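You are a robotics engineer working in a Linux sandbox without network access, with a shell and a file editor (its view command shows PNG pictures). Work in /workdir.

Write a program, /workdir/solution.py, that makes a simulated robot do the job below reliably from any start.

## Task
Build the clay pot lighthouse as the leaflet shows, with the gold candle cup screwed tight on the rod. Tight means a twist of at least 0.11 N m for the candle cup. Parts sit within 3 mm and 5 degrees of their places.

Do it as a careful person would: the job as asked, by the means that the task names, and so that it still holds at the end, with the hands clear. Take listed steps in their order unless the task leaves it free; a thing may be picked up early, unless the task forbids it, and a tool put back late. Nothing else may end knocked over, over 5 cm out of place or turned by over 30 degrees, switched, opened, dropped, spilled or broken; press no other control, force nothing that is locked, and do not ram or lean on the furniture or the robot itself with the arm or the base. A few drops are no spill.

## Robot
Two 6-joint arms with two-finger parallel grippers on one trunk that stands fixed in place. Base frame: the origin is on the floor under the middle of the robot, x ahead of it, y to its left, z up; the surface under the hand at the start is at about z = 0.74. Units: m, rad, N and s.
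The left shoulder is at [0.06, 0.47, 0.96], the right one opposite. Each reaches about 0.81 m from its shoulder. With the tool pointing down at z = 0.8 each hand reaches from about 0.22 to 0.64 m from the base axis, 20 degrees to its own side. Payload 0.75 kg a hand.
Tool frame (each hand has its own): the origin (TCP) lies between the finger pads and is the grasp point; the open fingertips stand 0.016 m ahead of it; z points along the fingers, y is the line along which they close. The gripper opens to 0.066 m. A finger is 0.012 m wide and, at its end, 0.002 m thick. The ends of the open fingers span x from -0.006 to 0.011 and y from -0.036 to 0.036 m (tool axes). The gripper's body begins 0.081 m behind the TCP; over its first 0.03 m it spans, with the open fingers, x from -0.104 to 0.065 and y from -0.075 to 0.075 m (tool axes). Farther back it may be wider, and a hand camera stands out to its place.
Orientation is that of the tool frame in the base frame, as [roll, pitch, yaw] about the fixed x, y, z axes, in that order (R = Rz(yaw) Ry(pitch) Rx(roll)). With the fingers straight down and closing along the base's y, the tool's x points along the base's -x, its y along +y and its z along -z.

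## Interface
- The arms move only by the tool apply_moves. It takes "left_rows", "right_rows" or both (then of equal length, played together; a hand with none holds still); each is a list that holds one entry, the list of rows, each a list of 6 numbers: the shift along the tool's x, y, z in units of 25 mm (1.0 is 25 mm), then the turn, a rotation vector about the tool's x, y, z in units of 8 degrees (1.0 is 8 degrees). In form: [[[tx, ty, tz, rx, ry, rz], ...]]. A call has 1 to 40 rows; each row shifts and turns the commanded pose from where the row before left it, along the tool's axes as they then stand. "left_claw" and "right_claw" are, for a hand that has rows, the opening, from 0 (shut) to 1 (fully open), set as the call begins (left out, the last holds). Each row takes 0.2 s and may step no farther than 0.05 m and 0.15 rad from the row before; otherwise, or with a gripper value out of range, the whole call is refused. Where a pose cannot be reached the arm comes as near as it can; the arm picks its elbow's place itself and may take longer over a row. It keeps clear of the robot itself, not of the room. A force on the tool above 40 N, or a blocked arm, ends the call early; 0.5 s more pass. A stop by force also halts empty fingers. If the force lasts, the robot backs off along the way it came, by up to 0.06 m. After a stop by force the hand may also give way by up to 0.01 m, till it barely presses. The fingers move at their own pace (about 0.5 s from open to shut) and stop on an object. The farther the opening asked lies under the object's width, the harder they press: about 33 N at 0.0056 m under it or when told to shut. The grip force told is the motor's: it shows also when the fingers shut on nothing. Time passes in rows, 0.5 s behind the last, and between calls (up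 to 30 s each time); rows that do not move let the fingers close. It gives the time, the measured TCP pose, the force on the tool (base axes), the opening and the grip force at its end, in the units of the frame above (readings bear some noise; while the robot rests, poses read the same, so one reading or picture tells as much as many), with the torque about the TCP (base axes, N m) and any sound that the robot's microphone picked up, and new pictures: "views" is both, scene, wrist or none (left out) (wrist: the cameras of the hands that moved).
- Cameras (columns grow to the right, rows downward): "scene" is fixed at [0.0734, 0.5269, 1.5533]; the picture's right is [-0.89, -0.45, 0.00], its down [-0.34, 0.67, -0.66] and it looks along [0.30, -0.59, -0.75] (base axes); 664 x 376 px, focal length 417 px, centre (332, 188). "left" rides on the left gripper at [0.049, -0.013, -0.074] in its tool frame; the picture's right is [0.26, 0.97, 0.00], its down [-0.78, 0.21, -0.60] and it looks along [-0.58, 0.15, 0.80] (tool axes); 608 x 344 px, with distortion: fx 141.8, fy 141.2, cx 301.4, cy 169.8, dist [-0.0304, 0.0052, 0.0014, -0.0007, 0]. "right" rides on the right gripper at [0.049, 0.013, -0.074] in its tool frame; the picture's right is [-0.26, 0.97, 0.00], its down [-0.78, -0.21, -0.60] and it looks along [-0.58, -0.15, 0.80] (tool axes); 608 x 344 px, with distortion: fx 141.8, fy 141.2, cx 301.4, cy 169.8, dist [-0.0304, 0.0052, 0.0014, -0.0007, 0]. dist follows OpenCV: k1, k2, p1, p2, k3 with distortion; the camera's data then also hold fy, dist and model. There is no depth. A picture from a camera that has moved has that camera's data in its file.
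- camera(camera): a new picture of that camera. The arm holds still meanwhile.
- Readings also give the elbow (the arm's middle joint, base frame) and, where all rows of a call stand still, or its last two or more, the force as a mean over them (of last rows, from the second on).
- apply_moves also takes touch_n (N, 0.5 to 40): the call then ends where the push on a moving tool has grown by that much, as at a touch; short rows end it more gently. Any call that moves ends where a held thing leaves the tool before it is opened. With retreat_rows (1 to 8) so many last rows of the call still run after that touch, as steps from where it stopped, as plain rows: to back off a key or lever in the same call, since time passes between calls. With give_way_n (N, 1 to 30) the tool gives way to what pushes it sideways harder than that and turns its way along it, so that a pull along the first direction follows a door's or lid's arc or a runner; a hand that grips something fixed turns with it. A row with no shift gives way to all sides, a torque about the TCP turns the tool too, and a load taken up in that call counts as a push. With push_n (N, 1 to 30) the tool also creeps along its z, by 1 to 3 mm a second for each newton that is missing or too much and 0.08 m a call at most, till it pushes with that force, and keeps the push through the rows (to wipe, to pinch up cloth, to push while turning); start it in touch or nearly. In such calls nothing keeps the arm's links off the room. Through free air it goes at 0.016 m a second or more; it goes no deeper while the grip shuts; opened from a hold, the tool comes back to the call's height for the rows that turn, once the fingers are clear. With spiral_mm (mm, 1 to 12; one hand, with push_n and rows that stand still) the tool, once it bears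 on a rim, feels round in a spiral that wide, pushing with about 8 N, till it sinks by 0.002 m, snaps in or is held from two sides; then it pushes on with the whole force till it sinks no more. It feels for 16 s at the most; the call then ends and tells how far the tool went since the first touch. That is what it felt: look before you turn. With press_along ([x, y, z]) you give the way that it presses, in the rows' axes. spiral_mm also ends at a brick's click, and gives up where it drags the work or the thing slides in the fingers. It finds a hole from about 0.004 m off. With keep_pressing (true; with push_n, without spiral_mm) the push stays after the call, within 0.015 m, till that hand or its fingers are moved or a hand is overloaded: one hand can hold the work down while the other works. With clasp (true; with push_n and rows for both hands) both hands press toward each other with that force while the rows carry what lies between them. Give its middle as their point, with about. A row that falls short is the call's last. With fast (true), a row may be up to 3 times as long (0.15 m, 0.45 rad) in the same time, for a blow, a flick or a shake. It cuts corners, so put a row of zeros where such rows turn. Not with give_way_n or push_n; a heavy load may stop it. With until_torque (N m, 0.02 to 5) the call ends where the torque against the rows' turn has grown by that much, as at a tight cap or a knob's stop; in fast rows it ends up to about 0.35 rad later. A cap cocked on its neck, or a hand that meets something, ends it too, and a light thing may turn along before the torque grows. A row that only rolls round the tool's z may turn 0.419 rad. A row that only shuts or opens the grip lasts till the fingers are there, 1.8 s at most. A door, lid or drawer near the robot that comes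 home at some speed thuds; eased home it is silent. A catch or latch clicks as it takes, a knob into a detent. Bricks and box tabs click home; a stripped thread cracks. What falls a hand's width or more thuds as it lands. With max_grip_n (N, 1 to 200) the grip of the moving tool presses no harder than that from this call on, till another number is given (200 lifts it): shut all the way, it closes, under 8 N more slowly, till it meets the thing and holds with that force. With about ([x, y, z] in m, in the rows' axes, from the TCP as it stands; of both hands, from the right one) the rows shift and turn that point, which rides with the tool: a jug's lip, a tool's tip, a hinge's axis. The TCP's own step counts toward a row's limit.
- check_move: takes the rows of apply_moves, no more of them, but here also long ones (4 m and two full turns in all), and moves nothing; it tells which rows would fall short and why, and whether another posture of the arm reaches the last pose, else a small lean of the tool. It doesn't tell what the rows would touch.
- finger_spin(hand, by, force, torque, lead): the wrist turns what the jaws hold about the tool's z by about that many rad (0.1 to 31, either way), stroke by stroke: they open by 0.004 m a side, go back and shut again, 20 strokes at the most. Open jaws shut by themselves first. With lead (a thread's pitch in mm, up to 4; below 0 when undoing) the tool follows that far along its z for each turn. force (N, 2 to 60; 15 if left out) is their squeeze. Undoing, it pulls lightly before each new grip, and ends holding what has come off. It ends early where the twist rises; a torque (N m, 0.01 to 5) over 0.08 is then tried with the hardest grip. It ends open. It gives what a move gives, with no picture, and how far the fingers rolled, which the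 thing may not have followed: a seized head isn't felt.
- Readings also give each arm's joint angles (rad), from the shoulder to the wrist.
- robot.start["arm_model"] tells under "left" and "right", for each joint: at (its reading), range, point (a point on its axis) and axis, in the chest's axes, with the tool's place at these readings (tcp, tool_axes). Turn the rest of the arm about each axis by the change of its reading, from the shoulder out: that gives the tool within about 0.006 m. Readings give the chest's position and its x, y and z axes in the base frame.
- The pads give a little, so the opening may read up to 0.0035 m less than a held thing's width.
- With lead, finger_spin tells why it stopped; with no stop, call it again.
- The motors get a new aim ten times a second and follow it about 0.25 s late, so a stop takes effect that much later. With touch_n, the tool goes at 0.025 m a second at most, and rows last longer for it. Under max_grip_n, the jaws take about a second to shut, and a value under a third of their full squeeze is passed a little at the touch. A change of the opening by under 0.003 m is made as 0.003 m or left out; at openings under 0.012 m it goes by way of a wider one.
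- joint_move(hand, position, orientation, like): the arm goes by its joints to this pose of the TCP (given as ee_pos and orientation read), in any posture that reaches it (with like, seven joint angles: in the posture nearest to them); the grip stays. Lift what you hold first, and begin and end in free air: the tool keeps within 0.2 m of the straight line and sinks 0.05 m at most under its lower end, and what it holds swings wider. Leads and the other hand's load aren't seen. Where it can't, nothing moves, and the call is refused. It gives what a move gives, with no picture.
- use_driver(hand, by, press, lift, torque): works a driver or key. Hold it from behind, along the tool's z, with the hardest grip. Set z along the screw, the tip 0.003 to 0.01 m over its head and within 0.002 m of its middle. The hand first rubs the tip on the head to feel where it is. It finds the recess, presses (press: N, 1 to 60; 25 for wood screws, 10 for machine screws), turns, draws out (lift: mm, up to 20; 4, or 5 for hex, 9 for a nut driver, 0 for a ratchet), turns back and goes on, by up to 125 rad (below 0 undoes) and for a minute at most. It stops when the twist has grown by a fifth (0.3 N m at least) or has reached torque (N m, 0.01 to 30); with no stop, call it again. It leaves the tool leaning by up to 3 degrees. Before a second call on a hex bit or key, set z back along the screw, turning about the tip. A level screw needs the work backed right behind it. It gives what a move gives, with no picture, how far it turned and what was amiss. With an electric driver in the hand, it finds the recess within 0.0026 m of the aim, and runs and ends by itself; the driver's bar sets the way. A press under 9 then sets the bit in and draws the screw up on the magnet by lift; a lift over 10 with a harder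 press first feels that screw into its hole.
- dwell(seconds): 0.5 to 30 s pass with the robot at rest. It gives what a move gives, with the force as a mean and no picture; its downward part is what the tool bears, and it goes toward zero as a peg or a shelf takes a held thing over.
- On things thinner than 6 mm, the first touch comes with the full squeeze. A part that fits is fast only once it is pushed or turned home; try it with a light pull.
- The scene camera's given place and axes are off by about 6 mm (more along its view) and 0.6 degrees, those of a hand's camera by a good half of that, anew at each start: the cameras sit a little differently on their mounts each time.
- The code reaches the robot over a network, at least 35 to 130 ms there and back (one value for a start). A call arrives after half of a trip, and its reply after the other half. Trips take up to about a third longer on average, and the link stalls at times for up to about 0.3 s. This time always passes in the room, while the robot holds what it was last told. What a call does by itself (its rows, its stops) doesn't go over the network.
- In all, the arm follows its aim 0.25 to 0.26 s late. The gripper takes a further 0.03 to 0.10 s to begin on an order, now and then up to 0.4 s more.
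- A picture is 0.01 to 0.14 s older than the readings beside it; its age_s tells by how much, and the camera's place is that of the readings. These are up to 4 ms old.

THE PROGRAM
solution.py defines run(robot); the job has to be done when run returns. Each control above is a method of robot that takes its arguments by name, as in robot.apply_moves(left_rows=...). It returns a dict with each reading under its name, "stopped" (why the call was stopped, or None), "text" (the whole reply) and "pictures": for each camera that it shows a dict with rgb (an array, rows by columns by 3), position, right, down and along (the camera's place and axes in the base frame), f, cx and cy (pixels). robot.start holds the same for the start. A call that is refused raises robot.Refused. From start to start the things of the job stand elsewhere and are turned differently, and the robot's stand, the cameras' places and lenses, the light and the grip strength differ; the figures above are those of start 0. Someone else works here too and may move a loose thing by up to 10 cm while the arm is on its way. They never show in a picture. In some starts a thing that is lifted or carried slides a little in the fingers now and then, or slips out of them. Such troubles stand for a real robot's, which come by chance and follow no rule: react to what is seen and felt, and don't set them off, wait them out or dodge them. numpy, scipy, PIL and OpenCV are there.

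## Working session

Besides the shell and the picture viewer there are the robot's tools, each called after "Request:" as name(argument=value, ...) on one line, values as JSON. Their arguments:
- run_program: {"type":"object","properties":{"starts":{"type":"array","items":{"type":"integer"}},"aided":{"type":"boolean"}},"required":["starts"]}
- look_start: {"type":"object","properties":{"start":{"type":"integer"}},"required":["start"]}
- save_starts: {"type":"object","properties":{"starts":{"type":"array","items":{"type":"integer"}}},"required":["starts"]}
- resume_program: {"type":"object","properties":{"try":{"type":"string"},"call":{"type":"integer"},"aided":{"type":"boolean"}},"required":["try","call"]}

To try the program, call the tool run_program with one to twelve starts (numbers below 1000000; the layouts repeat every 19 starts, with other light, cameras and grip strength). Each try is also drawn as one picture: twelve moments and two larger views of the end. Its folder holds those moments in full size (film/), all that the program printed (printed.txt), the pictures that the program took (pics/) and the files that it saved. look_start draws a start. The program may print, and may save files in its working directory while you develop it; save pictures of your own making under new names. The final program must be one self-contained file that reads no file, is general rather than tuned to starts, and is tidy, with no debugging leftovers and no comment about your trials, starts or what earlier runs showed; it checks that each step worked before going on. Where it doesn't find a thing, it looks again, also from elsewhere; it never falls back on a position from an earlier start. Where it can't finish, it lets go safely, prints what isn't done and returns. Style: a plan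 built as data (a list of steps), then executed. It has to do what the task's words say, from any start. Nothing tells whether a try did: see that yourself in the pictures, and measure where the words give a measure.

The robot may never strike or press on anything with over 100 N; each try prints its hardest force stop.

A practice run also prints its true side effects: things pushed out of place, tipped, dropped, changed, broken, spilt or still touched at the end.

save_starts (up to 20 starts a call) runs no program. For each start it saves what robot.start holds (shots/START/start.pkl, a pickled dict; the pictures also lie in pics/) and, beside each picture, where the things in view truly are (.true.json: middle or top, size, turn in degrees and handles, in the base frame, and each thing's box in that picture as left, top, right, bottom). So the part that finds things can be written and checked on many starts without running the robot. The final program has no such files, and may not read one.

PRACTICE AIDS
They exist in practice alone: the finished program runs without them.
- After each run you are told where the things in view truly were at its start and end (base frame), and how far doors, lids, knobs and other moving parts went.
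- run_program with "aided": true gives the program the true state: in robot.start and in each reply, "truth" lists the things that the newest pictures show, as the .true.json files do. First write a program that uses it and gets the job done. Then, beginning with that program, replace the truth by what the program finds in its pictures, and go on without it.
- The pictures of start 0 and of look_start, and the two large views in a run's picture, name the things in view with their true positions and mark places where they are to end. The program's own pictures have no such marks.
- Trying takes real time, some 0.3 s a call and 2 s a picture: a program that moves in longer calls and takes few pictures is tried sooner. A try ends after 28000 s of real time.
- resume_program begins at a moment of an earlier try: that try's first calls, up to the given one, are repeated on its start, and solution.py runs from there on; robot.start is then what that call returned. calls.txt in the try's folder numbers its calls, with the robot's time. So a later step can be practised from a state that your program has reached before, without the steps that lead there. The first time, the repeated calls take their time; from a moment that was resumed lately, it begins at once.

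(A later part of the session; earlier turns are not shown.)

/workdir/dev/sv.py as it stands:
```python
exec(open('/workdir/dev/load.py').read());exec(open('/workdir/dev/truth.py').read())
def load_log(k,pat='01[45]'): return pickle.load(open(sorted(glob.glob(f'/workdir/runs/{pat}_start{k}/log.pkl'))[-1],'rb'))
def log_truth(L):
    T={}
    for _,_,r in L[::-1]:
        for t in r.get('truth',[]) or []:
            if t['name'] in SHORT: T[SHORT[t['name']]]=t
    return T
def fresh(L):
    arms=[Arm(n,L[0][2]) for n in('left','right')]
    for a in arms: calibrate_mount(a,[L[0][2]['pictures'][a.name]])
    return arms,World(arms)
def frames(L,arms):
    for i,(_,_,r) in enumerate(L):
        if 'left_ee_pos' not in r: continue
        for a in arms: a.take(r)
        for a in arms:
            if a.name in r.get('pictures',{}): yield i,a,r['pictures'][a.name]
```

```bash
cd /workdir; cat src/d_view.py src/e_map.py
```

```text
# ---------------------------------------------------------------- pictures

USUAL_SWELL = np.array([-0.28, 0, 0])


def camera_pose(picture):
    u, _, v = np.linalg.svd(np.array([picture["right"], picture["down"], picture["along"]], float).T)
    return Pose(np.array(picture["position"], float), u @ v)


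class View:
    """A picture with its lens, its camera's pose and a mask of what the hands cover."""

    def __init__(self, picture, pose=None):
        self.pose = camera_pose(picture) if pose is None else pose
        self.raw = np.asarray(picture["rgb"], np.float32)
        self.image = cv2.GaussianBlur(255 * (self.raw / 255) ** 1.7, (0, 0), 0.6)
        self.focal = np.array([picture["f"], picture.get("fy", picture["f"])], float)
        self.centre = np.array([picture["cx"], picture["cy"]], float)
        self.dist = np.array(picture.get("dist", np.zeros(5)), float)
        self.mask = np.zeros(self.raw.shape[:2], np.uint8)
        colour = cv2.GaussianBlur(self.raw, (0, 0), 0.7) + 10
        self.level = colour[..., 1] - 10
        self.redness, self.blueness = np.log(colour[..., 0] / colour[..., 1]), np.log(colour[..., 2] / colour[..., 1])

    def painted(self, paint):
        """Masks of the pixels of one colour, from a lenient reading of it to a strict one."""
        red, blue, level = self.redness, self.blueness, self.level
        grey = (red > -0.17) & (red < 0.25) & (blue < 0.14)
        return {"red": lambda: [(red > t) & (blue > -0.45) for t in (0.3, 0.55)],
                "blue": lambda: [blue > t for t in (0.06, 0.18)],
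                "yellow": lambda: [(blue < -t) & (red < 0.5) for t in (0.24, 0.34, 0.48, 0.75)],
                "white": lambda: [grey & (level > 130) & (blue > -t) for t in (0.24, 0.17, 0.12, 0.08, 0.04)],
                "dark": lambda: [grey & (blue > -0.25) & (level < t) for t in (190, 150, 115)],
                "green": lambda: [(red < -0.17) & (blue < 0.02)]}[paint]()

    def silhouette(self, points):
        """The mask of the convex body with these corners."""
        mask = np.zeros_like(self.mask)
        if self.depth(points).min() > 0.01:
            cv2.fillConvexPoly(mask, cv2.convexHull(np.round(self.project(points) * 8).astype(np.int32)), 1, shift=3)
        return mask

    def depth(self, points):
        return (points - self.pose.p) @ self.pose.axis

    def project(self, points):
        local = (points - self.pose.p) @ self.pose.R
        xy = local[..., :2] / np.maximum(local[..., 2:], 1e-4)
        xy /= np.maximum(np.linalg.norm(xy, axis=-1, keepdims=True) / 4, 1)
        x, y = xy[..., 0], xy[..., 1]
        k1, k2, p1, p2, k3 = self.dist
        rr = x * x + y * y
        gain = 1 + rr * (k1 + rr * (k2 + rr * k3))
        return np.stack([x * gain + 2 * p1 * x * y + p2 * (rr + 2 * x * x),
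                         y * gain + 2 * p2 * x * y + p1 * (rr + 2 * y * y)], -1) * self.focal + self.centre

    def rays(self, pixels):
        lens = np.array([[self.focal[0], 0, self.centre[0]], [0, self.focal[1], self.centre[1]], [0, 0, 1]])
        xy = cv2.undistortPoints(np.asarray(pixels, float).reshape(-1, 1, 2), lens, self.dist)[:, 0]
        return unit(np.c_[xy, np.ones(len(xy))]) @ self.pose.R.T

    def pixel_size(self, point):
        """Metres that a pixel spans at a point."""
        return max(self.depth(point), 0.5 * length(point - self.pose.p)) / self.focal[0]

    def cover(self, corners, margin=2):
        """Masks the convex body with these corners."""
        pairs = np.array(list(itertools.combinations(corners, 2)))
        points = (pairs[:, :1] + np.linspace(0, 1, 9)[:, None] * (pairs[:, 1:] - pairs[:, :1])).reshape(-1, 3)
        points = points[self.depth(points) > 4 * MM]
        if len(points) > 2:
            hull = cv2.convexHull(np.round(self.project(points)).astype(np.int32))
            cv2.fillConvexPoly(self.mask, hull, 1)
            cv2.polylines(self.mask, [hull], True, 1, 2 * margin + 1)

    def clear(self, pixels):
        rows, cols = self.mask.shape
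        x, y = pixels[..., 0], pixels[..., 1]
        inside = (x > 2) & (x < cols - 3) & (y > 2) & (y < rows - 3)
        return inside & (self.mask[np.clip(y + 0.5, 0, rows - 1).astype(int),
                                   np.clip(x + 0.5, 0, cols - 1).astype(int)] == 0)

    def sample(self, pixels, image=None):
        grid = pixels.reshape(len(pixels), -1, 2).astype(np.float32)
        values = cv2.remap(self.image if image is None else image, grid, None, cv2.INTER_LINEAR,
                           borderMode=cv2.BORDER_REPLICATE)
        return values.reshape(*pixels.shape[:-1], -1)

    def edge_frames(self, points, tangents):
        """Pixels and normals of edge points, and how far a shift of each moves it along its normal."""
        steps = np.concatenate([tangents[None], np.tile(np.eye(3)[:, None], (1, len(points), 1))]) * 1e-5
        pixels = self.project(points)
        moved = (self.project(points + steps) - pixels) / 1e-5
        normals = unit(moved[0])[:, ::-1] * [-1, 1]
        return pixels, normals, (moved[1:] * normals).sum(2).T

    def edges_near(self, pixels, normals, reach):
        """Offsets and contrasts of the edges that cross each normal within reach pixels."""
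        s = np.arange(-reach - 1, reach + 1.01, 0.5)
        along = normals[:, ::-1] * [1, -1]
        grid = (pixels[:, None, None] + s[:, None, None] * normals[:, None, None]
                + np.array([-1.3, 0, 1.3])[:, None] * along[:, None, None])
        colour = self.sample(grid).mean(2)
        change = colour[:, 2:] - colour[:, :-2]
        g = np.linalg.norm(change - 0.5 * change.mean(2, keepdims=True), axis=2)
        before, mid, after = g[:, :-2], g[:, 1:-1], g[:, 2:]
        offsets = s[2:-2] + 0.25 * (before - after) / np.minimum(before - 2 * mid + after, -1e-6)
        peak = (mid >= before) & (mid > after)
        return np.where(peak, offsets, 0), np.where(peak, mid, 0)


def align(rows, offsets, contrast, weight, info, pull, widths):
    """Fits linear rows to the edges found, under a Gaussian prior, narrowing the tolerance.
    Gives the step, and each row's matched offset and share."""
    x = np.zeros(rows.shape[1])
    strength = contrast ** 2 / (contrast ** 2 + 6.0 ** 2) * np.sqrt(contrast / (contrast.max(1, keepdims=True) + 1e-6))
    for width in widths:
        odds = strength * np.exp(-0.5 * ((offsets - (rows @ x)[:, None]) / width) ** 2)
        total = odds.sum(1) + 1e-9
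        target = (odds * offsets).sum(1) / total
        share = total / (total + 0.12)
        w = weight * share / max(width, 0.5) ** 2
        x = np.linalg.solve(rows.T @ (rows * w[:, None]) + info, rows.T @ (w * target) + pull)
    return x, target, share


@dataclass
class Sighting:
    """What one picture tells about the pose of one thing; support is the share of its rim that
    met an edge, detail how closely all its lines did."""
    pose: Pose
    info: np.ndarray
    pull: np.ndarray
    support: float
    detail: float


def visible_outline(view, shape, pose, blockers, spacing=2.0):
    middle = pose([0, 0, shape.height / 2])
    points, tangents, side = shape.outline(pose, view.pose.p, spacing * view.pixel_size(middle))
    keep = view.clear(view.project(points)) & (view.depth(points) > 0.02)
    for other, other_pose in blockers:
        if keep.any():
            keep[keep] = ~other.hides(other_pose, points[keep], view.pose.p)
    return points[keep], tangents[keep], side[keep]


def fit_outline(view, shape, start, prior, cov, blockers, reaches=(5, 3, 2, 2)):
    """Lays a shape's outline on the picture's edges. The last three unknowns take up
    the blur's swelling and a common shift of the edges."""
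    pose, extra = start, USUAL_SWELL
    info = np.zeros((9, 9))
    info[:6, :6], info[6:, 6:] = np.linalg.inv(cov), np.diag([0.15 ** -2, 0.1 ** -2, 0.1 ** -2])
    for reach in reaches:
        points, tangents, side = visible_outline(view, shape, pose, blockers)
        if np.count_nonzero(side) < 10:
            return None
        pixels, normals, gain = view.edge_frames(points, tangents)
        offsets, contrast = view.edges_near(pixels, normals, reach)
        rows = np.c_[gain, np.cross(points - pose.p, gain), side, normals]
        offsets = offsets - (rows[:, 6:] @ extra)[:, None]
        weight = np.where(side == 0, 0.4, 1.0)
        widths = np.geomspace(reach / 2, max(reach / 5, 0.5), 4)
        x, target, share = align(rows, offsets, contrast, weight, info,
                                 info @ np.r_[pose.to(prior), USUAL_SWELL - extra], widths)
        pose, extra = pose.nudged(x), extra + x[6:]
    error = target - rows @ x
    w = weight * share / 0.5 ** 2
    H, g = rows.T @ (rows * w[:, None]), rows.T @ (w * error)
    H[6:, 6:] += info[6:, 6:]
    g[6:] += info[6:, 6:] @ (USUAL_SWELL - extra)
    drop = H[:6, 6:] @ np.linalg.inv(H[6:, 6:])
    met = (share > 0.6) & (abs(error) < 0.8)
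    return Sighting(pose, H[:6, :6] - drop @ H[6:, :6], g[:6] - drop @ g[6:], met[side != 0].mean(),
                    np.mean(share * np.exp(-2 * error ** 2)))


def best_shift(view, shape, pose, cov, blockers):
    """Slides the outline over the picture, as far as the pose is in doubt, to where it meets most edges."""
    points, tangents, side = visible_outline(view, shape, pose, blockers, 3.0)
    if np.count_nonzero(side) < 8:
        return pose
    middle = points.mean(0)
    axes = np.array(across(unit(middle - view.pose.p)))
    lateral = axes @ carry_over(middle - pose.p)[:3]
    spread = lateral @ cov @ lateral.T
    size = view.pixel_size(middle)
    span = min(3 * np.sqrt(np.linalg.eigvalsh(spread)[1]), 24 * size)
    if span < 2.5 * size:
        return pose
    ticks = np.linspace(-span, span, 2 * int(span / size / 1.5) + 3)
    grid = np.stack(np.meshgrid(ticks, ticks), -1).reshape(-1, 2)
    _, normals, _ = view.edge_frames(points, tangents)
    pixels = view.project(points + (grid @ axes)[:, None])
    along = normals[:, ::-1] * [1, -1]
    cross, parallel = (np.linalg.norm(view.sample(pixels + 1.5 * d) - view.sample(pixels - 1.5 * d), axis=2)
                       for d in (normals, along))
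    score = np.where(view.clear(pixels), (cross - parallel) / (cross + parallel + 20), 0.15)
    score = np.average(score, axis=1, weights=np.where(side == 0, 0.4, 1.0))
    doubt = ((grid @ np.linalg.inv(spread)) * grid).sum(1)
    return pose.shifted(grid[np.argmax(score - 0.008 * doubt)] @ axes)


def calibrate_mount(arm, pictures):
    """Finds the camera's true place on the hand from the edges of the open fingers."""
    share = [(i, (k + 0.5) / n) for i, n in enumerate((24, 4, 16)) for k in range(n)]
    one = np.array([FINGER_EDGES[i, 0] + t * (FINGER_EDGES[i, 1] - FINGER_EDGES[i, 0]) for i, t in share])
    ways = unit(np.array([FINGER_EDGES[i, 1] - FINGER_EDGES[i, 0] for i, _ in share]))
    mirror = np.array([1, -1, 1])
    one = one + [0, arm.width / 2, 0]
    points, tangents = np.vstack([one, one * mirror]), np.vstack([ways, ways * mirror])
    core = np.array([3 * MM, arm.width / 2 + 4 * MM, -10 * MM])
    cores = np.repeat([core, core * mirror], len(one), 0)
    weight = np.tile([3.0 if i == 1 else 1.0 for i, _ in share], 2)
    given = arm.mount
    views = [View(picture, given) for picture in pictures]
    for view in views:
        view.image = cv2.GaussianBlur(view.raw, (0, 0), 0.6)
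    pixels, normals, _ = views[0].edge_frames(points, tangents)
    normals = normals * np.sign(((pixels - views[0].project(cores)) * normals).sum(1))[:, None]
    shifts = np.stack(np.meshgrid(*[np.arange(-12, 12.1, 1.2) * MM] * 3), -1).reshape(-1, 3)
    pixels = views[0].project(points - shifts[:, None])
    score = 0
    for view in views:
        light = np.log(cv2.GaussianBlur(view.image.max(2), (0, 0), 1.0) + 20)
        step = view.sample(pixels + 1.5 * normals, light) - view.sample(pixels - 1.5 * normals, light)
        score = score + np.minimum(step[..., 0], 0.6) @ weight
    mount = given.shifted(shifts[np.argmax(score)])
    info = np.diag(np.repeat([0.004, 0.004], 3) ** -2.0)
    for reach in (4, 3, 2, 2):
        found = []
        for view in views:
            view.pose = mount
            pixels, normals, gain = view.edge_frames(points, tangents)
            found.append((-np.c_[gain, np.cross(points - mount.p, gain)], *view.edges_near(pixels, normals, reach)))
        rows, offsets, contrast = (np.vstack(column) for column in zip(*found))
        x, _, _ = align(rows, offsets, contrast, 2.0, info, info @ mount.to(given), np.geomspace(reach / 2, 0.5, 4))
        mount = mount.nudged(x)
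    arm.mount = mount


# ---------------------------------------------------------------- what is where

TABLE_TOP, BOARD_TOP = 0.740, 0.749
BOARD_HALF = np.array([0.28, 0.26])
LEAFLET_FOOT, LEAFLET_HALF, LEAFLET_TOP = 0.078, 0.21, np.array([0.271, 0, 0.265])
VIEW_SIGMA = np.array([0.4 * MM] * 3 + [0.1 * DEG] * 3)
# How far the flaws of an arm drift while its joints turn by one radian.
DRIFT_SIGMA = np.r_[0, 0, 0, np.full(3, 0.002), np.full(3, 0.7 * MM), np.zeros(10)]


def spread(shift, turn):
    return np.diag(np.r_[np.broadcast_to(shift, 3), np.broadcast_to(turn, 3)] ** 2.0)


@dataclass(eq=False)
class Thing:
    name: str
    slot: slice
    pose: Pose = None
    holder: Arm = None
    seat: float = None
    upset: bool = False
    missed: int = 0

    @property
    def built(self):
        return self.seat is not None

    @property
    def shape(self):
        return SHAPES[self.name]

    def where(self):
        return self.holder.true_pose() @ self.pose if self.holder else self.pose

    def point(self, height):
        return self.where()([0, 0, height])

    def middle(self):
        return self.point(self.shape.height / 2)


class World:
    """A Kalman filter over the flaws of both arms and the poses of all parts.
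    A held part's pose is kept in the frame of the hand that holds it."""

    def __init__(self, arms):
        self.arms = arms
        self.board = None
        n = len(FLAW_SIGMA)
        self.slots = {arm.name: slice(i * n, (i + 1) * n) for i, arm in enumerate(arms)}
        self.postures = {arm.name: arm.q for arm in arms}
        self.things = {name: Thing(name, slice(2 * n + 6 * i, 2 * n + 6 * i + 6)) for i, name in enumerate(SHAPES)}
        self.base = self.things["base"]
        self.size = 2 * n + 6 * len(SHAPES) + 6
        self.eye = slice(self.size - 6, self.size)
        self.cov = np.diag(np.r_[FLAW_SIGMA, FLAW_SIGMA, np.ones(self.size - 2 * n)] ** 2)
        for arm in arms:
            rows = np.zeros((3, self.size))
            typical = Pose(arm.shoulder + [0.33, 0.3 * arm.sign, -0.12], tool_axes(0, 0))
            rows[:, self.slots[arm.name]] = arm.flaw_jacobian(arm.inverse(typical))[:3]
            self.measure(rows, np.zeros(3), np.full(3, 7 * MM))

    def known(self):
        return [thing for thing in self.things.values() if thing.pose is not None]

    def tower(self):
        return [self.base] + [thing for thing in self.things.values() if thing.built]

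    def top(self):
        return max(thing.point(thing.shape.height)[2] for thing in self.tower())

    def on_tower(self, thing, pose):
        """Whether a thing at that pose lies on the base or hangs on what stands there."""
        body = pose(thing.shape.body)
        return (thing is not self.base and self.base.pose is not None and body[:, 2].min() > BOARD_TOP + 0.011
                and distances(body.mean(0), self.base.where().p) < 0.06)

    def forget(self, thing):
        for part in self.tower() if thing is self.base else [thing]:
            part.pose = part.holder = None
        thing.seat = None

    def held(self, arm):
        return [thing for thing in self.known() if thing.holder is arm]

    def other(self, arm):
        return self.arms[arm is self.arms[0]]

    def reset(self, slot, cov):
        self.cov[slot, :] = self.cov[:, slot] = 0
        self.cov[slot, slot] = cov

    def put(self, thing, pose, cov, holder=None):
        thing.pose = holder.true_pose().inverse() @ pose if holder else pose
        thing.holder, thing.seat, thing.missed = holder, None, 0
        self.reset(thing.slot, cov)

    def loosen(self, things, shift, turn=0.0):
        """Allows for the things having moved together, turning about the first."""
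        rows = np.zeros((self.size, 6))
        for thing in things:
            rows[thing.slot] = carry_over(thing.pose.p - things[0].pose.p)
        self.cov += rows @ spread(shift, turn) @ rows.T

    def update(self, rows, info, pull, view=None):
        cross = self.cov @ rows.T
        blend = np.linalg.inv(np.eye(len(info)) + info @ rows @ cross)
        x = cross @ blend @ pull
        self.cov -= cross @ blend @ info @ cross.T
        self.cov = (self.cov + self.cov.T) / 2
        before = view.arm.true_pose() @ view.arm.mount if view else None
        for arm in self.arms:
            arm.flaws = arm.flaws + x[self.slots[arm.name]]
        for thing in self.known():
            thing.pose = thing.pose.nudged(x[thing.slot])
        if view:
            view.pose = view.pose.nudged(x[self.eye]).nudged(before.to(view.arm.true_pose() @ view.arm.mount))

    def measure(self, rows, error, sigma):
        self.update(rows, np.diag(sigma ** -2.0), error / sigma ** 2)

    def rest(self, thing, height):
        """Tells the filter that a thing stands level at that height."""
        rows = np.zeros((3, self.size))
        rows[:, thing.slot] = np.eye(6)[2:5]
        error = np.r_[height - thing.pose.p[2], rotvec(swing(thing.pose.axis, UP))[:2]]
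        self.measure(rows, error, np.array([0.3 * MM, 0.1 * DEG, 0.1 * DEG]))

    def tie(self, thing, height, play=1 * MM):
        """Tells the filter that a thing sits on the base's axis at that height, within its play."""
        thing.seat = height
        rows = np.zeros((5, self.size))
        rows[:, thing.slot] = np.eye(6)[:5]
        rows[:, self.base.slot] = -carry_over(height * UP)[:5]
        error = np.r_[self.base.point(height) - thing.pose.p, rotvec(swing(thing.pose.axis, self.base.pose.axis))[:2]]
        self.measure(rows, error, np.array([play, play, 0.6 * MM, 0.5 * DEG, 0.5 * DEG]))

    def ground(self, p):
        """The height of the surface under a point, how far it lies outside the board, and which way is out."""
        local = self.board.inverse()(p)[:2]
        i = np.argmax(abs(local) - BOARD_HALF)
        beyond = abs(local[i]) - BOARD_HALF[i]
        return BOARD_TOP if beyond < 0 else TABLE_TOP, beyond, self.board.R[:, i] * np.sign(local[i])

    def on_edge(self, shape, p):
        return -0.015 < self.ground(p)[1] < shape.radius + 0.02

    def lay(self, thing, pose, doubt):
        """Enters a thing as lying about there. The base takes along what is built on it."""
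        self.put(thing, pose, spread(doubt, 8 * DEG))
        if self.on_tower(thing, pose):
            return
        height, edge = self.ground(thing.middle())[0], self.on_edge(thing.shape, thing.middle())
        if not edge and angle(pose.axis, UP) < (8 if thing.upset else 20) * DEG:
            self.rest(thing, height)
        else:
            rows = np.zeros((1, self.size))
            rows[0, thing.slot][2] = 1
            error = (TABLE_TOP + 2 * MM if edge else height) - pose(thing.shape.body)[:, 2].min()
            self.measure(rows, np.array([error]), np.array([4 * MM]))
        for part in self.tower()[1:] if thing is self.base else []:
            part.pose = upright(thing.point(part.seat))
            self.reset(part.slot, spread(0.1, 8 * DEG))
            self.tie(part, part.seat)

    def open_view(self, picture, arm):
        view = View(picture, arm.true_pose() @ arm.mount)
        view.arm = arm
        view.flaw_rows = {hand.name: hand.flaw_jacobian() for hand in self.arms}
        self.reset(self.eye, np.diag(VIEW_SIGMA ** 2))
        for hand in self.arms:
            slot, turned = self.slots[hand.name], length((hand.q - self.postures[hand.name])[:5])
            self.cov[slot, slot] += np.diag(DRIFT_SIGMA ** 2 * turned)
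            self.postures[hand.name] = hand.q
            tool = hand.true_pose()
            for hull in hand.finger_hulls():
                view.cover(tool(hull), 2 if hand is arm else 3)
            if hand is not arm:
                for hull in hand.body_hulls():
                    view.cover(hull)
        return view

    def relative_rows(self, view, thing):
        """How the state moves a thing against the view's camera."""
        rows = np.zeros((6, self.size))
        at = thing.where().p
        rows[:, thing.slot] = np.kron(np.eye(2), thing.holder.true_pose().R) if thing.holder else np.eye(6)
        if thing.holder is view.arm:
            return rows
        rows[:, self.eye] = -carry_over(at - view.pose.p)
        for arm, sign in ((thing.holder, 1), (view.arm, -1)):
            if arm:
                rows[:, self.slots[arm.name]] = sign * carry_over(at - arm.true_pose().p) @ view.flaw_rows[arm.name]
        return rows

    def seen_pose(self, view, thing):
        if thing.holder is view.arm:
            return view.pose @ view.arm.mount.inverse() @ thing.pose
        return thing.where()

    def blockers(self, view, thing):
        way = unit(thing.middle() - view.pose.p)
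        near = []
        for other in self.known():
            if other is not thing:
                room = sum(np.hypot(t.shape.radius, t.shape.height / 2) for t in (thing, other))
                if length(np.cross(other.middle() - view.pose.p, way)) < room:
                    near.append((other.shape, self.seen_pose(view, other)))
        return near

    def in_view(self, view, thing):
        """The share of a thing's rim that should show in a view."""
        way = thing.middle() - view.pose.p
        if angle(way, view.pose.axis) > 62 * DEG or length(way) > 0.3 + 7 * thing.shape.radius:
            return 0
        pose = self.seen_pose(view, thing)
        whole = thing.shape.outline(pose, view.pose.p, 4 * view.pixel_size(thing.middle()))[2]
        shown = visible_outline(view, thing.shape, pose, self.blockers(view, thing), 4)[2]
        return np.count_nonzero(shown) / max(np.count_nonzero(whole), 1)

    def sight(self, view, thing, doubt=spread(0.4 * MM, 0.3 * DEG)):
        """Looks for a thing where it is expected. Gives the sighting, if enough of it shows."""
        pose = self.seen_pose(view, thing)
        rows = self.relative_rows(view, thing)
        cov = rows @ self.cov @ rows.T + doubt
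        blockers = self.blockers(view, thing)
        start = best_shift(view, thing.shape, pose, cov, blockers)
        return fit_outline(view, thing.shape, start, pose, 2 * cov, blockers)

    def accept(self, view, thing, sighting):
        """Takes a sighting into the filter, unless it is poor or at odds with the rest."""
        if sighting is None or sighting.support < 0.6:
            return False
        rows = self.relative_rows(view, thing)
        expected = self.seen_pose(view, thing)
        found = Pose(sighting.pose.p, swing(expected.axis, sighting.pose.axis) @ expected.R)
        pull = sighting.pull + sighting.info @ expected.to(found)
        cov = rows @ self.cov @ rows.T
        # A part's distance shows only in its size, which a strong edge next to a faint one can falsify.
        away = np.r_[expected.p - view.pose.p, np.zeros(3)]
        bearing = sighting.info @ away
        for doubt, limit in ((0.003, 25), (0.06, 15)):
            gain = bearing / (doubt ** -2 + away @ bearing)
            info, weak_pull = sighting.info - np.outer(gain, bearing), pull - gain * (away @ pull)
            step = np.linalg.solve(np.linalg.inv(cov) + info, weak_pull)
            sighting.surprise = float(step @ np.linalg.solve(cov, step))
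            if sighting.surprise < limit and (doubt < 0.01 or not thing.holder):
                self.update(rows, info, weak_pull, view)
                thing.missed = 0
                return True
        return False
```

```bash
cd /workdir; cat src/e_search.py src/g_room.py src/h_plan.py
```

```text
# ---------------------------------------------------------------- finding things

WORK_AREA = np.array([[0.19, -0.62], [0.74, 0.62]])
KERNEL = np.ones((3, 3), np.uint8)
FAIR_MARK = 1.15


def on_level(origin, rays, height):
    return origin + rays * ((height - origin[2]) / np.minimum(rays[..., 2:], -1e-3))


def in_work_area(points):
    return np.all((points[..., :2] > WORK_AREA[0]) & (points[..., :2] < WORK_AREA[1]), -1)


def floor_votes(view):
    """Points at the board's height, each with a vote: for where it is green, against where it is light."""
    rows, cols = np.mgrid[2:view.mask.shape[0]:4, 2:view.mask.shape[1]:4].reshape(2, -1)
    green = view.painted("green")[0][rows, cols]
    rays = view.rays(np.c_[cols, rows])
    keep = (view.mask[rows, cols] == 0) & (green | (view.level[rows, cols] > 150)) & (rays[:, 2] < -0.45)
    return np.c_[on_level(view.pose.p, rays[keep], BOARD_TOP), np.where(green[keep], 1.0, -1.0)]


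def fit_board(votes, cell=4 * MM):
    """Lays the stretch of board before the leaflet where it holds most green and least else."""
    size = np.round(np.array([BOARD_HALF[0] + LEAFLET_FOOT, 2 * BOARD_HALF[1]]) / cell).astype(int)
    edges = [np.arange(0, 0.9, cell), np.arange(-0.8, 0.8, cell)]
    best, board = 0, None
    for yaw in np.arange(-15, 15.1, 1) * DEG:
        turned = votes[:, :3] @ rot_z(yaw)
        total = cv2.integral(np.histogram2d(turned[:, 0], turned[:, 1], edges, weights=votes[:, 3])[0])
        total = total[size[0]:] - total[:-size[0]]
        total = total[:, size[1]:] - total[:, :-size[1]]
        if total.max() > best:
            best, (i, j) = total.max(), np.unravel_index(total.argmax(), total.shape)
            board = Pose(rot_z(yaw) @ [edges[0][i] + BOARD_HALF[0], edges[1][j] + BOARD_HALF[1], BOARD_TOP], rot_z(yaw))
    if board is None:
        raise Halt("the green board is not in sight")
    return board


def leaflet_mask(world, view):
    ends = np.linspace([LEAFLET_FOOT + 0.005, 0, 0], LEAFLET_TOP, 8)
    face = world.board(np.vstack([ends + [0, y, 0] for y in np.linspace(-LEAFLET_HALF, LEAFLET_HALF, 9)]))
    face = face[view.depth(face) > 0.03]
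    return view.silhouette(face) if len(face) > 2 else 0


def berths(world, view, thing, ray):
    """Where on a ray a thing's middle can be: over the board or the table or, if it was upset, on the tower."""
    points, low = [], on_level(view.pose.p, ray, BOARD_TOP + 0.015)
    behind_leaflet = world.board.inverse()(low)[0] > LEAFLET_FOOT + 0.03 and world.ground(low)[1] < -0.05
    if ray[2] < -0.4 and in_work_area(low) and not behind_leaflet:
        points.append(low)
    if thing.upset and thing is not world.base and world.base.pose is not None:
        level = ray * [1, 1, 0]
        high = view.pose.p + ray * ((world.base.where().p - view.pose.p) @ level) / (level @ level)
        if distances(high, world.base.where().p) < 0.03 and BOARD_TOP + 0.035 < high[2] < world.top() + 0.04:
            points.append(high)
    return points


def patches(world, view, thing, hidden):
    """Convex masks of the patches of a thing's colour that have about its size, each with its middle."""
    found = []
    for mask in view.painted(thing.shape.paint):
        mask = cv2.morphologyEx((mask & (hidden == 0)).astype(np.uint8), cv2.MORPH_OPEN, KERNEL)
        for contour in cv2.findContours(mask, cv2.RETR_EXTERNAL, cv2.CHAIN_APPROX_SIMPLE)[0]:
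            hull = cv2.convexHull(contour)
            if cv2.contourArea(hull) < 40 or cv2.contourArea(contour) < 0.3 * cv2.contourArea(hull):
                continue
            patch = cv2.fillConvexPoly(np.zeros_like(mask), hull, 1)
            ray = view.rays(centroid(patch))[0]
            if angle(ray, view.pose.axis) > 62 * DEG or any(overlap(patch, other, hidden) > 0.9 for other, _ in found):
                continue
            for point in berths(world, view, thing, ray):
                usual = view.silhouette(upright(point - 0.015 * UP)(thing.shape.body)).sum()
                if 0.3 * usual < patch.sum() < 2.4 * usual:
                    found.append((patch, point))
    return found


def centroid(mask):
    moments = cv2.moments(mask, True)
    return np.array([moments["m10"], moments["m01"]]) / max(moments["m00"], 1)


def overlap(a, b, hidden):
    """Intersection over union of two masks, where the view is free."""
    free = hidden == 0
    return np.count_nonzero(a & b & free) / max(np.count_nonzero((a | b) & free), 1)


def resting_axes(world, thing, p):
    """The axes with which a thing can rest at a place, each with a mark for how unusual it is."""
    def tilted(tilts, ways, odd):
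        return [(np.cos(tilt) * UP + np.sin(tilt) * way, odd) for tilt in tilts for way in ways]

    axes, ways = [(UP, 0)], [heading(a) for a in np.arange(12) * np.pi / 6]
    if world.on_edge(thing.shape, p):
        axes += tilted(np.array([13, 24, 38, 52]) * DEG, [world.ground(p)[2]], 0.02)
    if thing.upset:
        axes += [(-UP, 0.1)] * (thing.name not in ("tube", "base"))
        axes += tilted(thing.shape.side_tilts, ways, 0.06) + tilted([17 * DEG, 36 * DEG], ways[::2], 0.08)
    return axes


def guess_pose(view, shape, axis, point, floor, patch, hidden):
    """The pose with that axis whose silhouette is centred on a patch: on the floor, or else as far off as the point."""
    pose, middle = upright([0, 0, 0], axis), centroid(patch)
    body = pose(shape.body)

    def behind(pixel):
        ray = view.rays(pixel)[0]
        if floor is None:
            return view.pose.p + ray * length(point - view.pose.p)
        return on_level(view.pose.p, ray, floor - body[:, 2].min() + body[:, 2].mean())

    pose = pose.shifted(behind(middle) - body.mean(0))
    shown = view.silhouette(pose(shape.body)) & (hidden == 0)
    return pose.shifted(behind(middle) - behind(centroid(shown))) if shown.any() else pose


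def search(world, view, thing):
    """Looks for a loose thing anywhere in a view. Gives the poses found, each behind its mark, the best first."""
    shape = thing.shape
    own = world.tower() if thing is world.base else [thing]
    others = [other for other in world.known() if other not in own and not other.missed]
    hidden = view.mask | leaflet_mask(world, view)
    for other in others:
        if other.shape.paint == shape.paint:
            hidden = hidden | cv2.dilate(view.silhouette(world.seen_pose(view, other)(other.shape.body)), KERNEL)
    guesses = []
    for patch, point in patches(world, view, thing, hidden):
        floor = world.ground(point)[0] if point[2] < BOARD_TOP + 0.02 else None
        doubt = 0
        if shape.paint == "dark":
            knob = np.count_nonzero(view.painted("yellow")[1] & patch) > 0.015 * patch.sum()
            doubt = 0.25 * (knob != (thing.name == "roof"))
        for axis, odd in resting_axes(world, thing, point):
            pose = guess_pose(view, shape, axis, point, floor, patch, hidden)
            fit = overlap(view.silhouette(pose(shape.body)), patch, hidden)
            guesses.append((fit - odd / 2 - doubt, odd, doubt, pose, patch))
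    found = []
    for _, odd, doubt, pose, patch in sorted(guesses, key=lambda guess: -guess[0])[:10]:
        blockers = [(other.shape, world.seen_pose(view, other)) for other in others
                    if length(other.middle() - pose.p) < 0.25]
        cov = spread([8 * MM, 8 * MM, 4 * MM], (9 if thing.upset else 6 if odd else 2) * DEG)
        sighting = fit_outline(view, shape, pose, pose, cov, blockers)
        if sighting and sighting.support > 0.6 and not any(clash(thing, sighting.pose, other) for other in others):
            outline = view.silhouette(sighting.pose(shape.body))
            shown = np.count_nonzero(outline & (hidden == 0)) / max(outline.sum(), 1)
            mark = overlap(outline, patch, hidden) + sighting.detail - odd - doubt - 2 * max(0, 0.8 - shown)
            found.append((mark, sighting.pose))
    return sorted((entry for entry in found if entry[0] > FAIR_MARK), key=lambda entry: -entry[0])


def clash(thing, pose, other):
    """Whether a thing at that pose would take the place of another."""
    apart = pose(thing.shape.body).mean(0) - other.where()(other.shape.body).mean(0)
    if other.holder or thing.upset and (other.built or other.name == "base"):
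        return False
    return length(apart[:2]) < 0.6 * (thing.shape.radius + other.shape.radius)


def track(world, view, thing):
    """Follows a thing in a view, also where it has shifted or was moved. Tells whether it was seen."""
    share = world.in_view(view, thing)
    if share < 0.15:
        return False
    if world.accept(view, thing, world.sight(view, thing)):
        return True
    if share < (0.3 if thing.holder else 0.6):
        return False
    shift, turn = (4 * MM, 6 * DEG) if thing.holder else (np.array([6, 6, 0.5]) * MM, 0.2 * DEG)
    sighting = world.sight(view, thing, spread(shift, turn))
    if sighting and sighting.support > 0.75:
        world.loosen(world.tower() if thing in world.tower() and not thing.holder else [thing], shift, turn)
        if world.accept(view, thing, sighting):
            return True
    thing.missed += 1
    if thing.holder or thing.built or thing is world.base and len(world.tower()) > 1:
        return False
    return refind(world, view, thing, FAIR_MARK + 0.2)


def refind(world, view, thing, least=FAIR_MARK):
    """Enters a loose thing anew where a view shows it best. Tells whether it does."""
    found = search(world, view, thing)
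    if not found or found[0][0] < least:
        return False
    world.lay(thing, found[0][1], 0.01)
    return world.accept(view, thing, world.sight(view, thing))


def map_out(world, shots):
    """Enters the board and the missing things from shots, each an arm, its picture and the readings of both arms."""
    now = [(arm.q, arm.width) for arm in world.arms]

    def views():
        for eye, picture, readings in shots:
            for arm, reading in zip(world.arms, readings):
                arm.q, arm.width = reading
            yield world.open_view(picture, eye)
        for arm, reading in zip(world.arms, now):
            arm.q, arm.width = reading

    if world.board is None:
        world.board = fit_board(np.vstack([floor_votes(view) for view in views()]))
    wanted = [thing for thing in world.things.values() if thing.pose is None and not thing.built]
    found = [(mark, thing, pose) for view in views() for thing in wanted for mark, pose in search(world, view, thing)]
    backed = [(mark + 0.1 * sum(min(m - FAIR_MARK, 0.4) for m, t, p in found if t is thing and length(p.p - pose.p) < 0.035),
               thing, pose) for mark, thing, pose in found]
    for _, thing, pose in sorted(backed, key=lambda entry: -entry[0]):
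        if thing.pose is None and not any(clash(thing, pose, other) for other in world.known()):
            world.lay(thing, pose, 0.015)
    for view in views():
        for thing in sorted(world.known(), key=lambda thing: angle(thing.middle() - view.pose.p, view.pose.axis)):
            if world.in_view(view, thing) > 0.4:
                world.accept(view, thing, world.sight(view, thing))
    if len(wanted) == len(world.things):
        world.board = fit_board(np.vstack([floor_votes(view) for view in views()]))


# ---------------------------------------------------------------- keeping clear

# Balls (x, y, z, radius) that fill a finger, y counted from its pad, and the hand.
FINGER_BALLS = np.array([(-1, 1, 15, 1.5), (7.5, 1, 15, 1.5), (-4, 3, 2, 3), (8, 5, 2, 5), (-9, 6, -14, 5),
                         (10, 9, -14, 8), (-14, 11, -32, 9), (10, 14, -32, 14), (-13, 18, -56, 16),
                         (16, 18, -56, 18)]) * MM
HAND_BALLS = np.array([(x, y, -98, 19) for x in (-14, 14) for y in (-58, -29, 0, 29, 58)]
                      + [(49, 0, -76, 24), (45, 0, -104, 24), (-50, 0, -106, 26), (-80, 0, -106, 28),
                         (0, 0, -128, 38), (0, 0, -164, 36), (0, 0, -200, 42)]) * MM


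class Post:
    """An obstacle in the shape of a cylinder."""

    def __init__(self, pose, radius, height):
        self.pose, self.radius, self.height = pose, radius, height

    def distance(self, points):
        local = (points - self.pose.p) @ self.pose.R
        out = np.hypot(local[..., 0], local[..., 1]) - self.radius
        up = abs(local[..., 2] - self.height / 2) - self.height / 2
        return np.hypot(np.maximum(out, 0), np.maximum(up, 0)) + np.minimum(np.maximum(out, up), 0)


class Block:
    """An obstacle bounded by planes, each a point and an outward normal in the block's frame."""

    def __init__(self, pose, faces):
        points, normals = np.array(faces, float).transpose(1, 0, 2)
        self.normals = unit(normals) @ pose.R.T
        self.offsets = (pose(points) * self.normals).sum(1)

    def distance(self, points):
        return (points @ self.normals.T - self.offsets).max(-1)


def posts_of(thing):
    pose, shape = thing.where(), thing.shape
    return [Post(pose @ upright([0, 0, low]), radius, high - low) for radius, low, high in shape.posts]


class Room:
    """The obstacles that one arm has to keep clear of, with the other arm at the given readings."""

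    def __init__(self, world, arm, postures=None, skip=()):
        self.arm, other = arm, world.other(arm)
        board, origin = world.board or upright([0.45, 0, BOARD_TOP]), upright([0, 0, 0])
        (a, b), sides = BOARD_HALF, [((0, 0.21, 0), (0, 1, 0)), ((0, -0.21, 0), (0, -1, 0))]
        self.floor = [Block(origin, [((0, 0, TABLE_TOP), UP)]),
                      Block(board, [((0, 0, 0), UP), ((a, b, 0), (0, 1, 0)), ((-a, -b, 0), (-1, 0, 0)),
                                    ((-a, -b, 0), (0, -1, 0))])]
        self.solids = [Block(origin, [((0.2, 0, 0.835), UP), ((0.2, 0, 0.835), (1, 0, 0))]),
                       Block(board, [((0.075, 0, 0), (-0.265, 0, 0.193)), ((0, 0, 0.27), UP)] + sides)]
        for thing in world.known():
            if not thing.holder and thing not in skip:
                self.solids += posts_of(thing)
        self.load = [thing for thing in world.held(arm) if thing not in skip]
        self.rivals = [balls_of(other, q, FULL_OPENING, world.held(other))
                       for q in ([other.q] if postures is None else postures)]

    def gaps(self, q, width=FULL_OPENING):
        """The least distances of the arm, with its load, from anything that stands about and from the floor."""
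        centres, radii = balls_of(self.arm, q, width, self.load)
        about, floor = ([(solid.distance(centres) - radii).min() for solid in group] for group in (self.solids, self.floor))
        about += [(cdist(centres, others) - radii[:, None] - sizes).min() - 5 * MM for others, sizes in self.rivals]
        return min(about), min(floor)

    def gap(self, q):
        return min(self.gaps(q, self.arm.width if self.load else FULL_OPENING))

    def route(self, goal, margin=0.025):
        """Readings by which the arm gets to the goal through free air, or None."""
        arm = self.arm
        nodes = [arm.q, goal]
        for end in (arm.q, goal):
            pose = arm.true_pose(end)
            back = -heading(arm.bearing(pose.p))
            nodes += [arm.solve(pose.shifted(rise * UP + draw * back))
                      for rise, draw in ((0.04, 0), (0.09, 0.02), (0.15, 0.05), (0.02, 0.06), (0.08, 0.1))]
        for pan in np.linspace(arm.sign * arm.q[0], arm.sign * goal[0], 3):
            nodes += [arm.solve(Pose(arm.shoulder * [1, 1, 0] + far * heading(pan) + z * UP, tool_axes(pan, 15 * DEG)))
                      for far in (0.28, 0.38, 0.48) for z in (0.93, 1.02, 1.12)]
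        nodes = [q for q in nodes if q is not None]
        slack = [self.gap(q) for q in nodes[:2]]
        nodes = np.array(nodes[:2] + [q for q in nodes[2:] if self.gap(q) > min(margin, min(slack) + 5 * MM)])
        ends = [arm.true_pose(q).p for q in nodes[:2]]

        def free(a, b):
            for q in joint_line(nodes[a], nodes[b], 0.05):
                p = arm.true_pose(q).p
                if self.gap(q) < min(margin, *(g + 0.15 * length(p - e) - 2 * MM for g, e in zip(slack, ends))):
                    return False
            return True

        cost, checked = cdist(nodes * JOINT_PACE, nodes * JOINT_PACE) + 0.1, set()
        while True:
            total, before = dijkstra(cost, indices=1, return_predecessors=True)
            if not np.isfinite(total[0]):
                return None
            way = [0]
            while way[-1] != 1:
                way.append(before[way[-1]])
            for a, b in zip(way, way[1:]):
                if (a, b) not in checked and not free(a, b):
                    cost[a, b] = cost[b, a] = 0
                    break
                checked.add((a, b))
            else:
                return nodes[way]


def balls_of(arm, q, width, load):
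    """Centres and radii of balls that fill the arm and what it holds."""
    tool = arm.true_pose(q)
    elbow, wrist, _ = arm.chain(q)
    finger = FINGER_BALLS + [0, width / 2, 0, 0]
    balls = np.vstack([finger, finger * [1, -1, 1, 1], HAND_BALLS]
                      + [np.c_[thing.pose(thing.shape.hull), np.zeros(len(thing.shape.hull))] for thing in load])
    links = elbow + np.linspace(0, 0.85, 6)[:, None] * (wrist - elbow)
    return np.vstack([tool(balls[:, :3]), links]), np.r_[balls[:, 3], np.full(len(links), 0.045)]


# ---------------------------------------------------------------- choosing grasps and places

@dataclass
class Grip:
    """How a part is held: the fingertips' height over its foot and its width there, in mm, and the squeeze."""
    tip: float
    width: float
    force: float


GRIPS = {"base": Grip(110, 5.5, 30), "red": Grip(46, 49, 12), "white": Grip(34, 43, 12), "blue": Grip(27, 38.4, 12),
         "saucer": Grip(4.8, 58.6, 12), "cup": Grip(15, 42.3, 12), "candle": Grip(11.5, 37.4, 12),
         "tube": Grip(45, 50.3, 8), "roof": Grip(30, 16.4, 12)}
FINGERTIPS = np.array([2.5, 0, 16]) * MM
LEANS = np.array([0, 5, 10, 15, 20, 25, 30, 36]) * DEG
STEEP_LEANS = np.array([-10, 43, 50, 58, 66]) * DEG
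PICK_TURNS = np.array([0, 15, -15, 30, -30, 50, -50, 70, -70, 90, -90, 115, -115]) * DEG
ALL_TURNS = np.arange(-180, 180, 12) * DEG
PLACE_TURNS = PICK_TURNS[:7]
RELEASE = 0.016
UPRIGHT_REACH = 0.55


@dataclass
class Way:
    """An arm, its tool's pose in a part's frame, and the azimuth from which it comes."""
    score: float = -np.inf
    arm: Arm = None
    grasp: Pose = None
    azimuth: float = 0.0

    def tool(self, stand):
        return upright(stand.p, stand.axis) @ Pose(np.zeros(3), rot_z(self.azimuth)) @ self.grasp


def grasp_of(thing, lean):
    """The planned grasp, by the middle of the fingertips."""
    R = tool_axes(0, lean)
    return Pose(GRIPS[thing.name].tip * MM * UP - R @ FINGERTIPS, R)


def grasp_in_hand(thing):
    grasp = thing.pose.inverse()
    return Pose(np.zeros(3), rot_z(np.arctan2(grasp.R[0, 1], grasp.R[1, 1]))) @ grasp


def comfort(room, poses, width):
    """How well an arm does at the worst of these poses, by its room to spare and its joints' range."""
    worst = np.inf
    for pose in poses:
        q = room.arm.solve(pose)
        if q is None:
            return -np.inf
        about, floor = room.gaps(q, width)
        if about < 2.5 * MM or floor < 0.8 * MM:
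            return -np.inf
        slack = np.minimum(q - JOINT_LOW, JOINT_HIGH - q).min()
        worst = min(worst, min(about / 0.012, 1) + np.sqrt(min(slack / 0.4, 1)) - 0.25 * abs(q[3]))
    return worst


def best_way(room, grasp, stands, turns, width):
    ways = [Way(0, room.arm, grasp, room.arm.bearing(stands[0].p) + turn) for turn in turns]
    for way, turn in zip(ways, turns):
        way.score = comfort(room, map(way.tool, stands), width) - 0.1 * abs(turn)
    return max(ways, key=lambda way: way.score)


def headroom(thing, pose):
    """How far the hand has to rise from its grasp to be over a thing."""
    return pose(thing.shape.hull)[:, 2].max() - pose([0, 0, GRIPS[thing.name].tip * MM])[2]


def pick_stands(thing, pose):
    """A thing where it lies and where it is once lifted."""
    return [pose, pose.shifted(max(headroom(thing, pose) + 0.045, 0.07) * UP)]


class Planner:
    """Finds ways to take one thing up and to set it down."""

    def __init__(self, world, thing):
        self.world, self.thing = world, thing
        self.rooms = {arm.name: Room(world, arm, postures=[], skip=[thing]) for arm in world.arms}

    def picks(self, pose):
        tilted = angle(pose.axis, UP) > 25 * DEG
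        leans = np.r_[LEANS, STEEP_LEANS] if tilted else LEANS
        ways, stands = [], pick_stands(self.thing, pose)
        for room, lean in itertools.product(self.rooms.values(), leans):
            way = best_way(room, grasp_of(self.thing, lean), stands, ALL_TURNS if tilted else PICK_TURNS, FULL_OPENING)
            way.score -= 0.5 * abs(lean - 15 * DEG)
            ways += [way] * bool(np.isfinite(way.score))
        return ways

    def place(self, arm, grasp, stands):
        width = min(GRIPS[self.thing.name].width * MM + RELEASE, FULL_OPENING)
        return best_way(self.rooms[arm.name], grasp, stands, PLACE_TURNS, width)

    def transfer(self, picks, stands):
        """The best of the picks after which the thing can be taken through these stands, and its score."""
        best = (-np.inf, None)
        for pick in picks:
            scores = pick.score, self.place(pick.arm, pick.grasp, stands).score
            best = max(best, (0.6 * min(scores) + 0.2 * sum(scores), pick), key=lambda entry: entry[0])
        return best

    def free_spots(self, shunned=()):
        """Spots on the board with room for the thing and a hand, those that both arms reach best first."""
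        world, radius = self.world, self.thing.shape.radius
        spots = board_grid(world, radius + 0.02, 0.02)
        room = np.full(len(spots), 0.06)
        for other in world.known():
            if other is not self.thing and not other.holder:
                need = 0.09 if other is world.base else other.shape.radius + 0.02
                room = np.minimum(room, distances(spots, other.middle()) - radius - need)
        for p in shunned:
            room = np.minimum(room, distances(spots, p) - radius - 0.1)
        reach = np.max([distances(spots, arm.shoulder) for arm in world.arms], 0)
        order = [i for i in np.argsort(reach - 2 * room) if room[i] > 0]
        kept = []
        for i in order:
            if all(length(spots[i] - spot) > 0.035 for spot in kept):
                kept.append(spots[i])
        return kept

    def relay(self, picks, stands=None, shunned=()):
        """A pick and a spot to set the thing down on, from which it can be taken on through the stands."""
        best = (-np.inf, None, None)
        for spot in self.free_spots(shunned):
            onward = self.transfer(self.picks(upright(spot)), stands)[0] if stands else np.inf
            if onward > best[0]:
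                score, pick = self.transfer(picks, pick_stands(self.thing, upright(spot)))
                best = max(best, (min(score, onward), pick, spot), key=lambda entry: entry[0])
            if best[0] > 1.5:
                break
        return best


def board_grid(world, margin, step):
    """Points on the free stretch of the board, that far from its edges, the leaflet and the robot's stand."""
    xs = np.arange(margin - BOARD_HALF[0], LEAFLET_FOOT - margin, step)
    ys = np.arange(margin - BOARD_HALF[1], BOARD_HALF[1] - margin, step)
    points = world.board(np.array([(x, y, 0) for x in xs for y in ys]))
    return points[points[:, 0] > 0.225 + margin]


def crowding(world, sites):
    """For each loose part, by how much it lies too near these sites of the base."""
    return {thing: thing.shape.radius + 0.078 - distances(sites, thing.middle())
            for thing in world.known() if thing not in world.tower() and not thing.holder}


def choose_site(world):
    """A place near the base's own at which a hand reaches the rod's top from straight above."""
    sites = board_grid(world, 0.072, 0.008)
    reach = np.array([distances(sites, arm.shoulder) for arm in world.arms])
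    cost = (14 * distances(sites, world.base.where().p) + 30 * np.maximum(reach.min(0) - 0.515, 0)
            + 15 * np.maximum(reach.max(0) - 0.61, 0))
    for lack in crowding(world, sites).values():
        cost += 1.0 * (lack > -3 * MM) + 15 * np.clip(lack + 0.03, 0, 0.03)
    return sites[np.argmin(cost + 100 * (reach.min(0) > UPRIGHT_REACH - 0.012))]


def lookout(world, arm, target, postures):
    """Readings at which a hand's camera sees a point from the side, clear of the other arm's postures."""
    room, ahead = Room(world, arm, postures), np.array([-np.sin(44 * DEG), 0, np.cos(44 * DEG)])
    choices = itertools.product((0.19, 0.21, 0.235, 0.26, 0.3), (42, 35, 28, 20, 12), PLACE_TURNS[:5])
    for far, lean, turn in sorted(choices, key=lambda c: c[0] - 0.0015 * c[1] + 0.04 * abs(c[2])):
        R = tool_axes(arm.bearing(target) + turn, lean * DEG)
        q = arm.solve(Pose(target - R @ (arm.mount.p * [1, 0, 1] + far * ahead), R))
        if q is not None and room.gap(q) > 0.025:
            return q
    raise Halt("there is no place to watch from")
```

```bash
cd /workdir; cat dev/t_survey.py | head -40; cat dev/sh.sh; ls runs | tail -30; df -h /workdir | tail -1
```

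```text
exec(open('/workdir/dev/sv.py').read())
import sys
for k in map(int,sys.argv[1:]):
    L=load_log(k);T=log_truth(L);arms,W=fresh(L);shots=[]
    for i,a,p in frames(L,arms):
        if i>0: shots.append((a,p,[(b.q,b.width) for b in arms]))
    t0=time.time();map_out(W,shots)
    o=f'{k} {time.time()-t0:.0f}s board {(W.board.p[:2]-T["board"]["centre"][:2])*1e3}'
    for n,t in W.things.items():
        if t.pose is None: o+=f' {n}:NONE';continue
        e=(t.middle()-T[n]['centre'])*1e3
        o+=f' {n[:3]}:{length(e):.0f}'+(f'({angle(t.pose.axis,UP)/DEG:.0f}/{T[n]["tilt"]})' if T[n]['tilt'] or angle(t.pose.axis,UP)>3*DEG else '')
    print(o,flush=True)
#!/bin/bash
# sh.sh run from-pattern [lines] [exclude]
sed -n "/$2/,\$p" /workdir/runs/$1/dev.txt | grep -v "${4:-zzzz}" | cut -c1-${W:-190} | head -n ${3:-60}
014_start2
014_start3
014_start4
014_start5
014_start6
014_start7
014_start8
014_start9
015_start12
015_start13
015_start14
015_start15
015_start16
015_start17
015_start18
016_start0
016_start2
016_start7
017_start0
018_start0
019_start0
020_start0
021_start2
021_start3
021_start4
021_start7
022_start2
022_start3
022_start4
022_start7
/dev/vda        252G  4.4G   77G   6% /
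```

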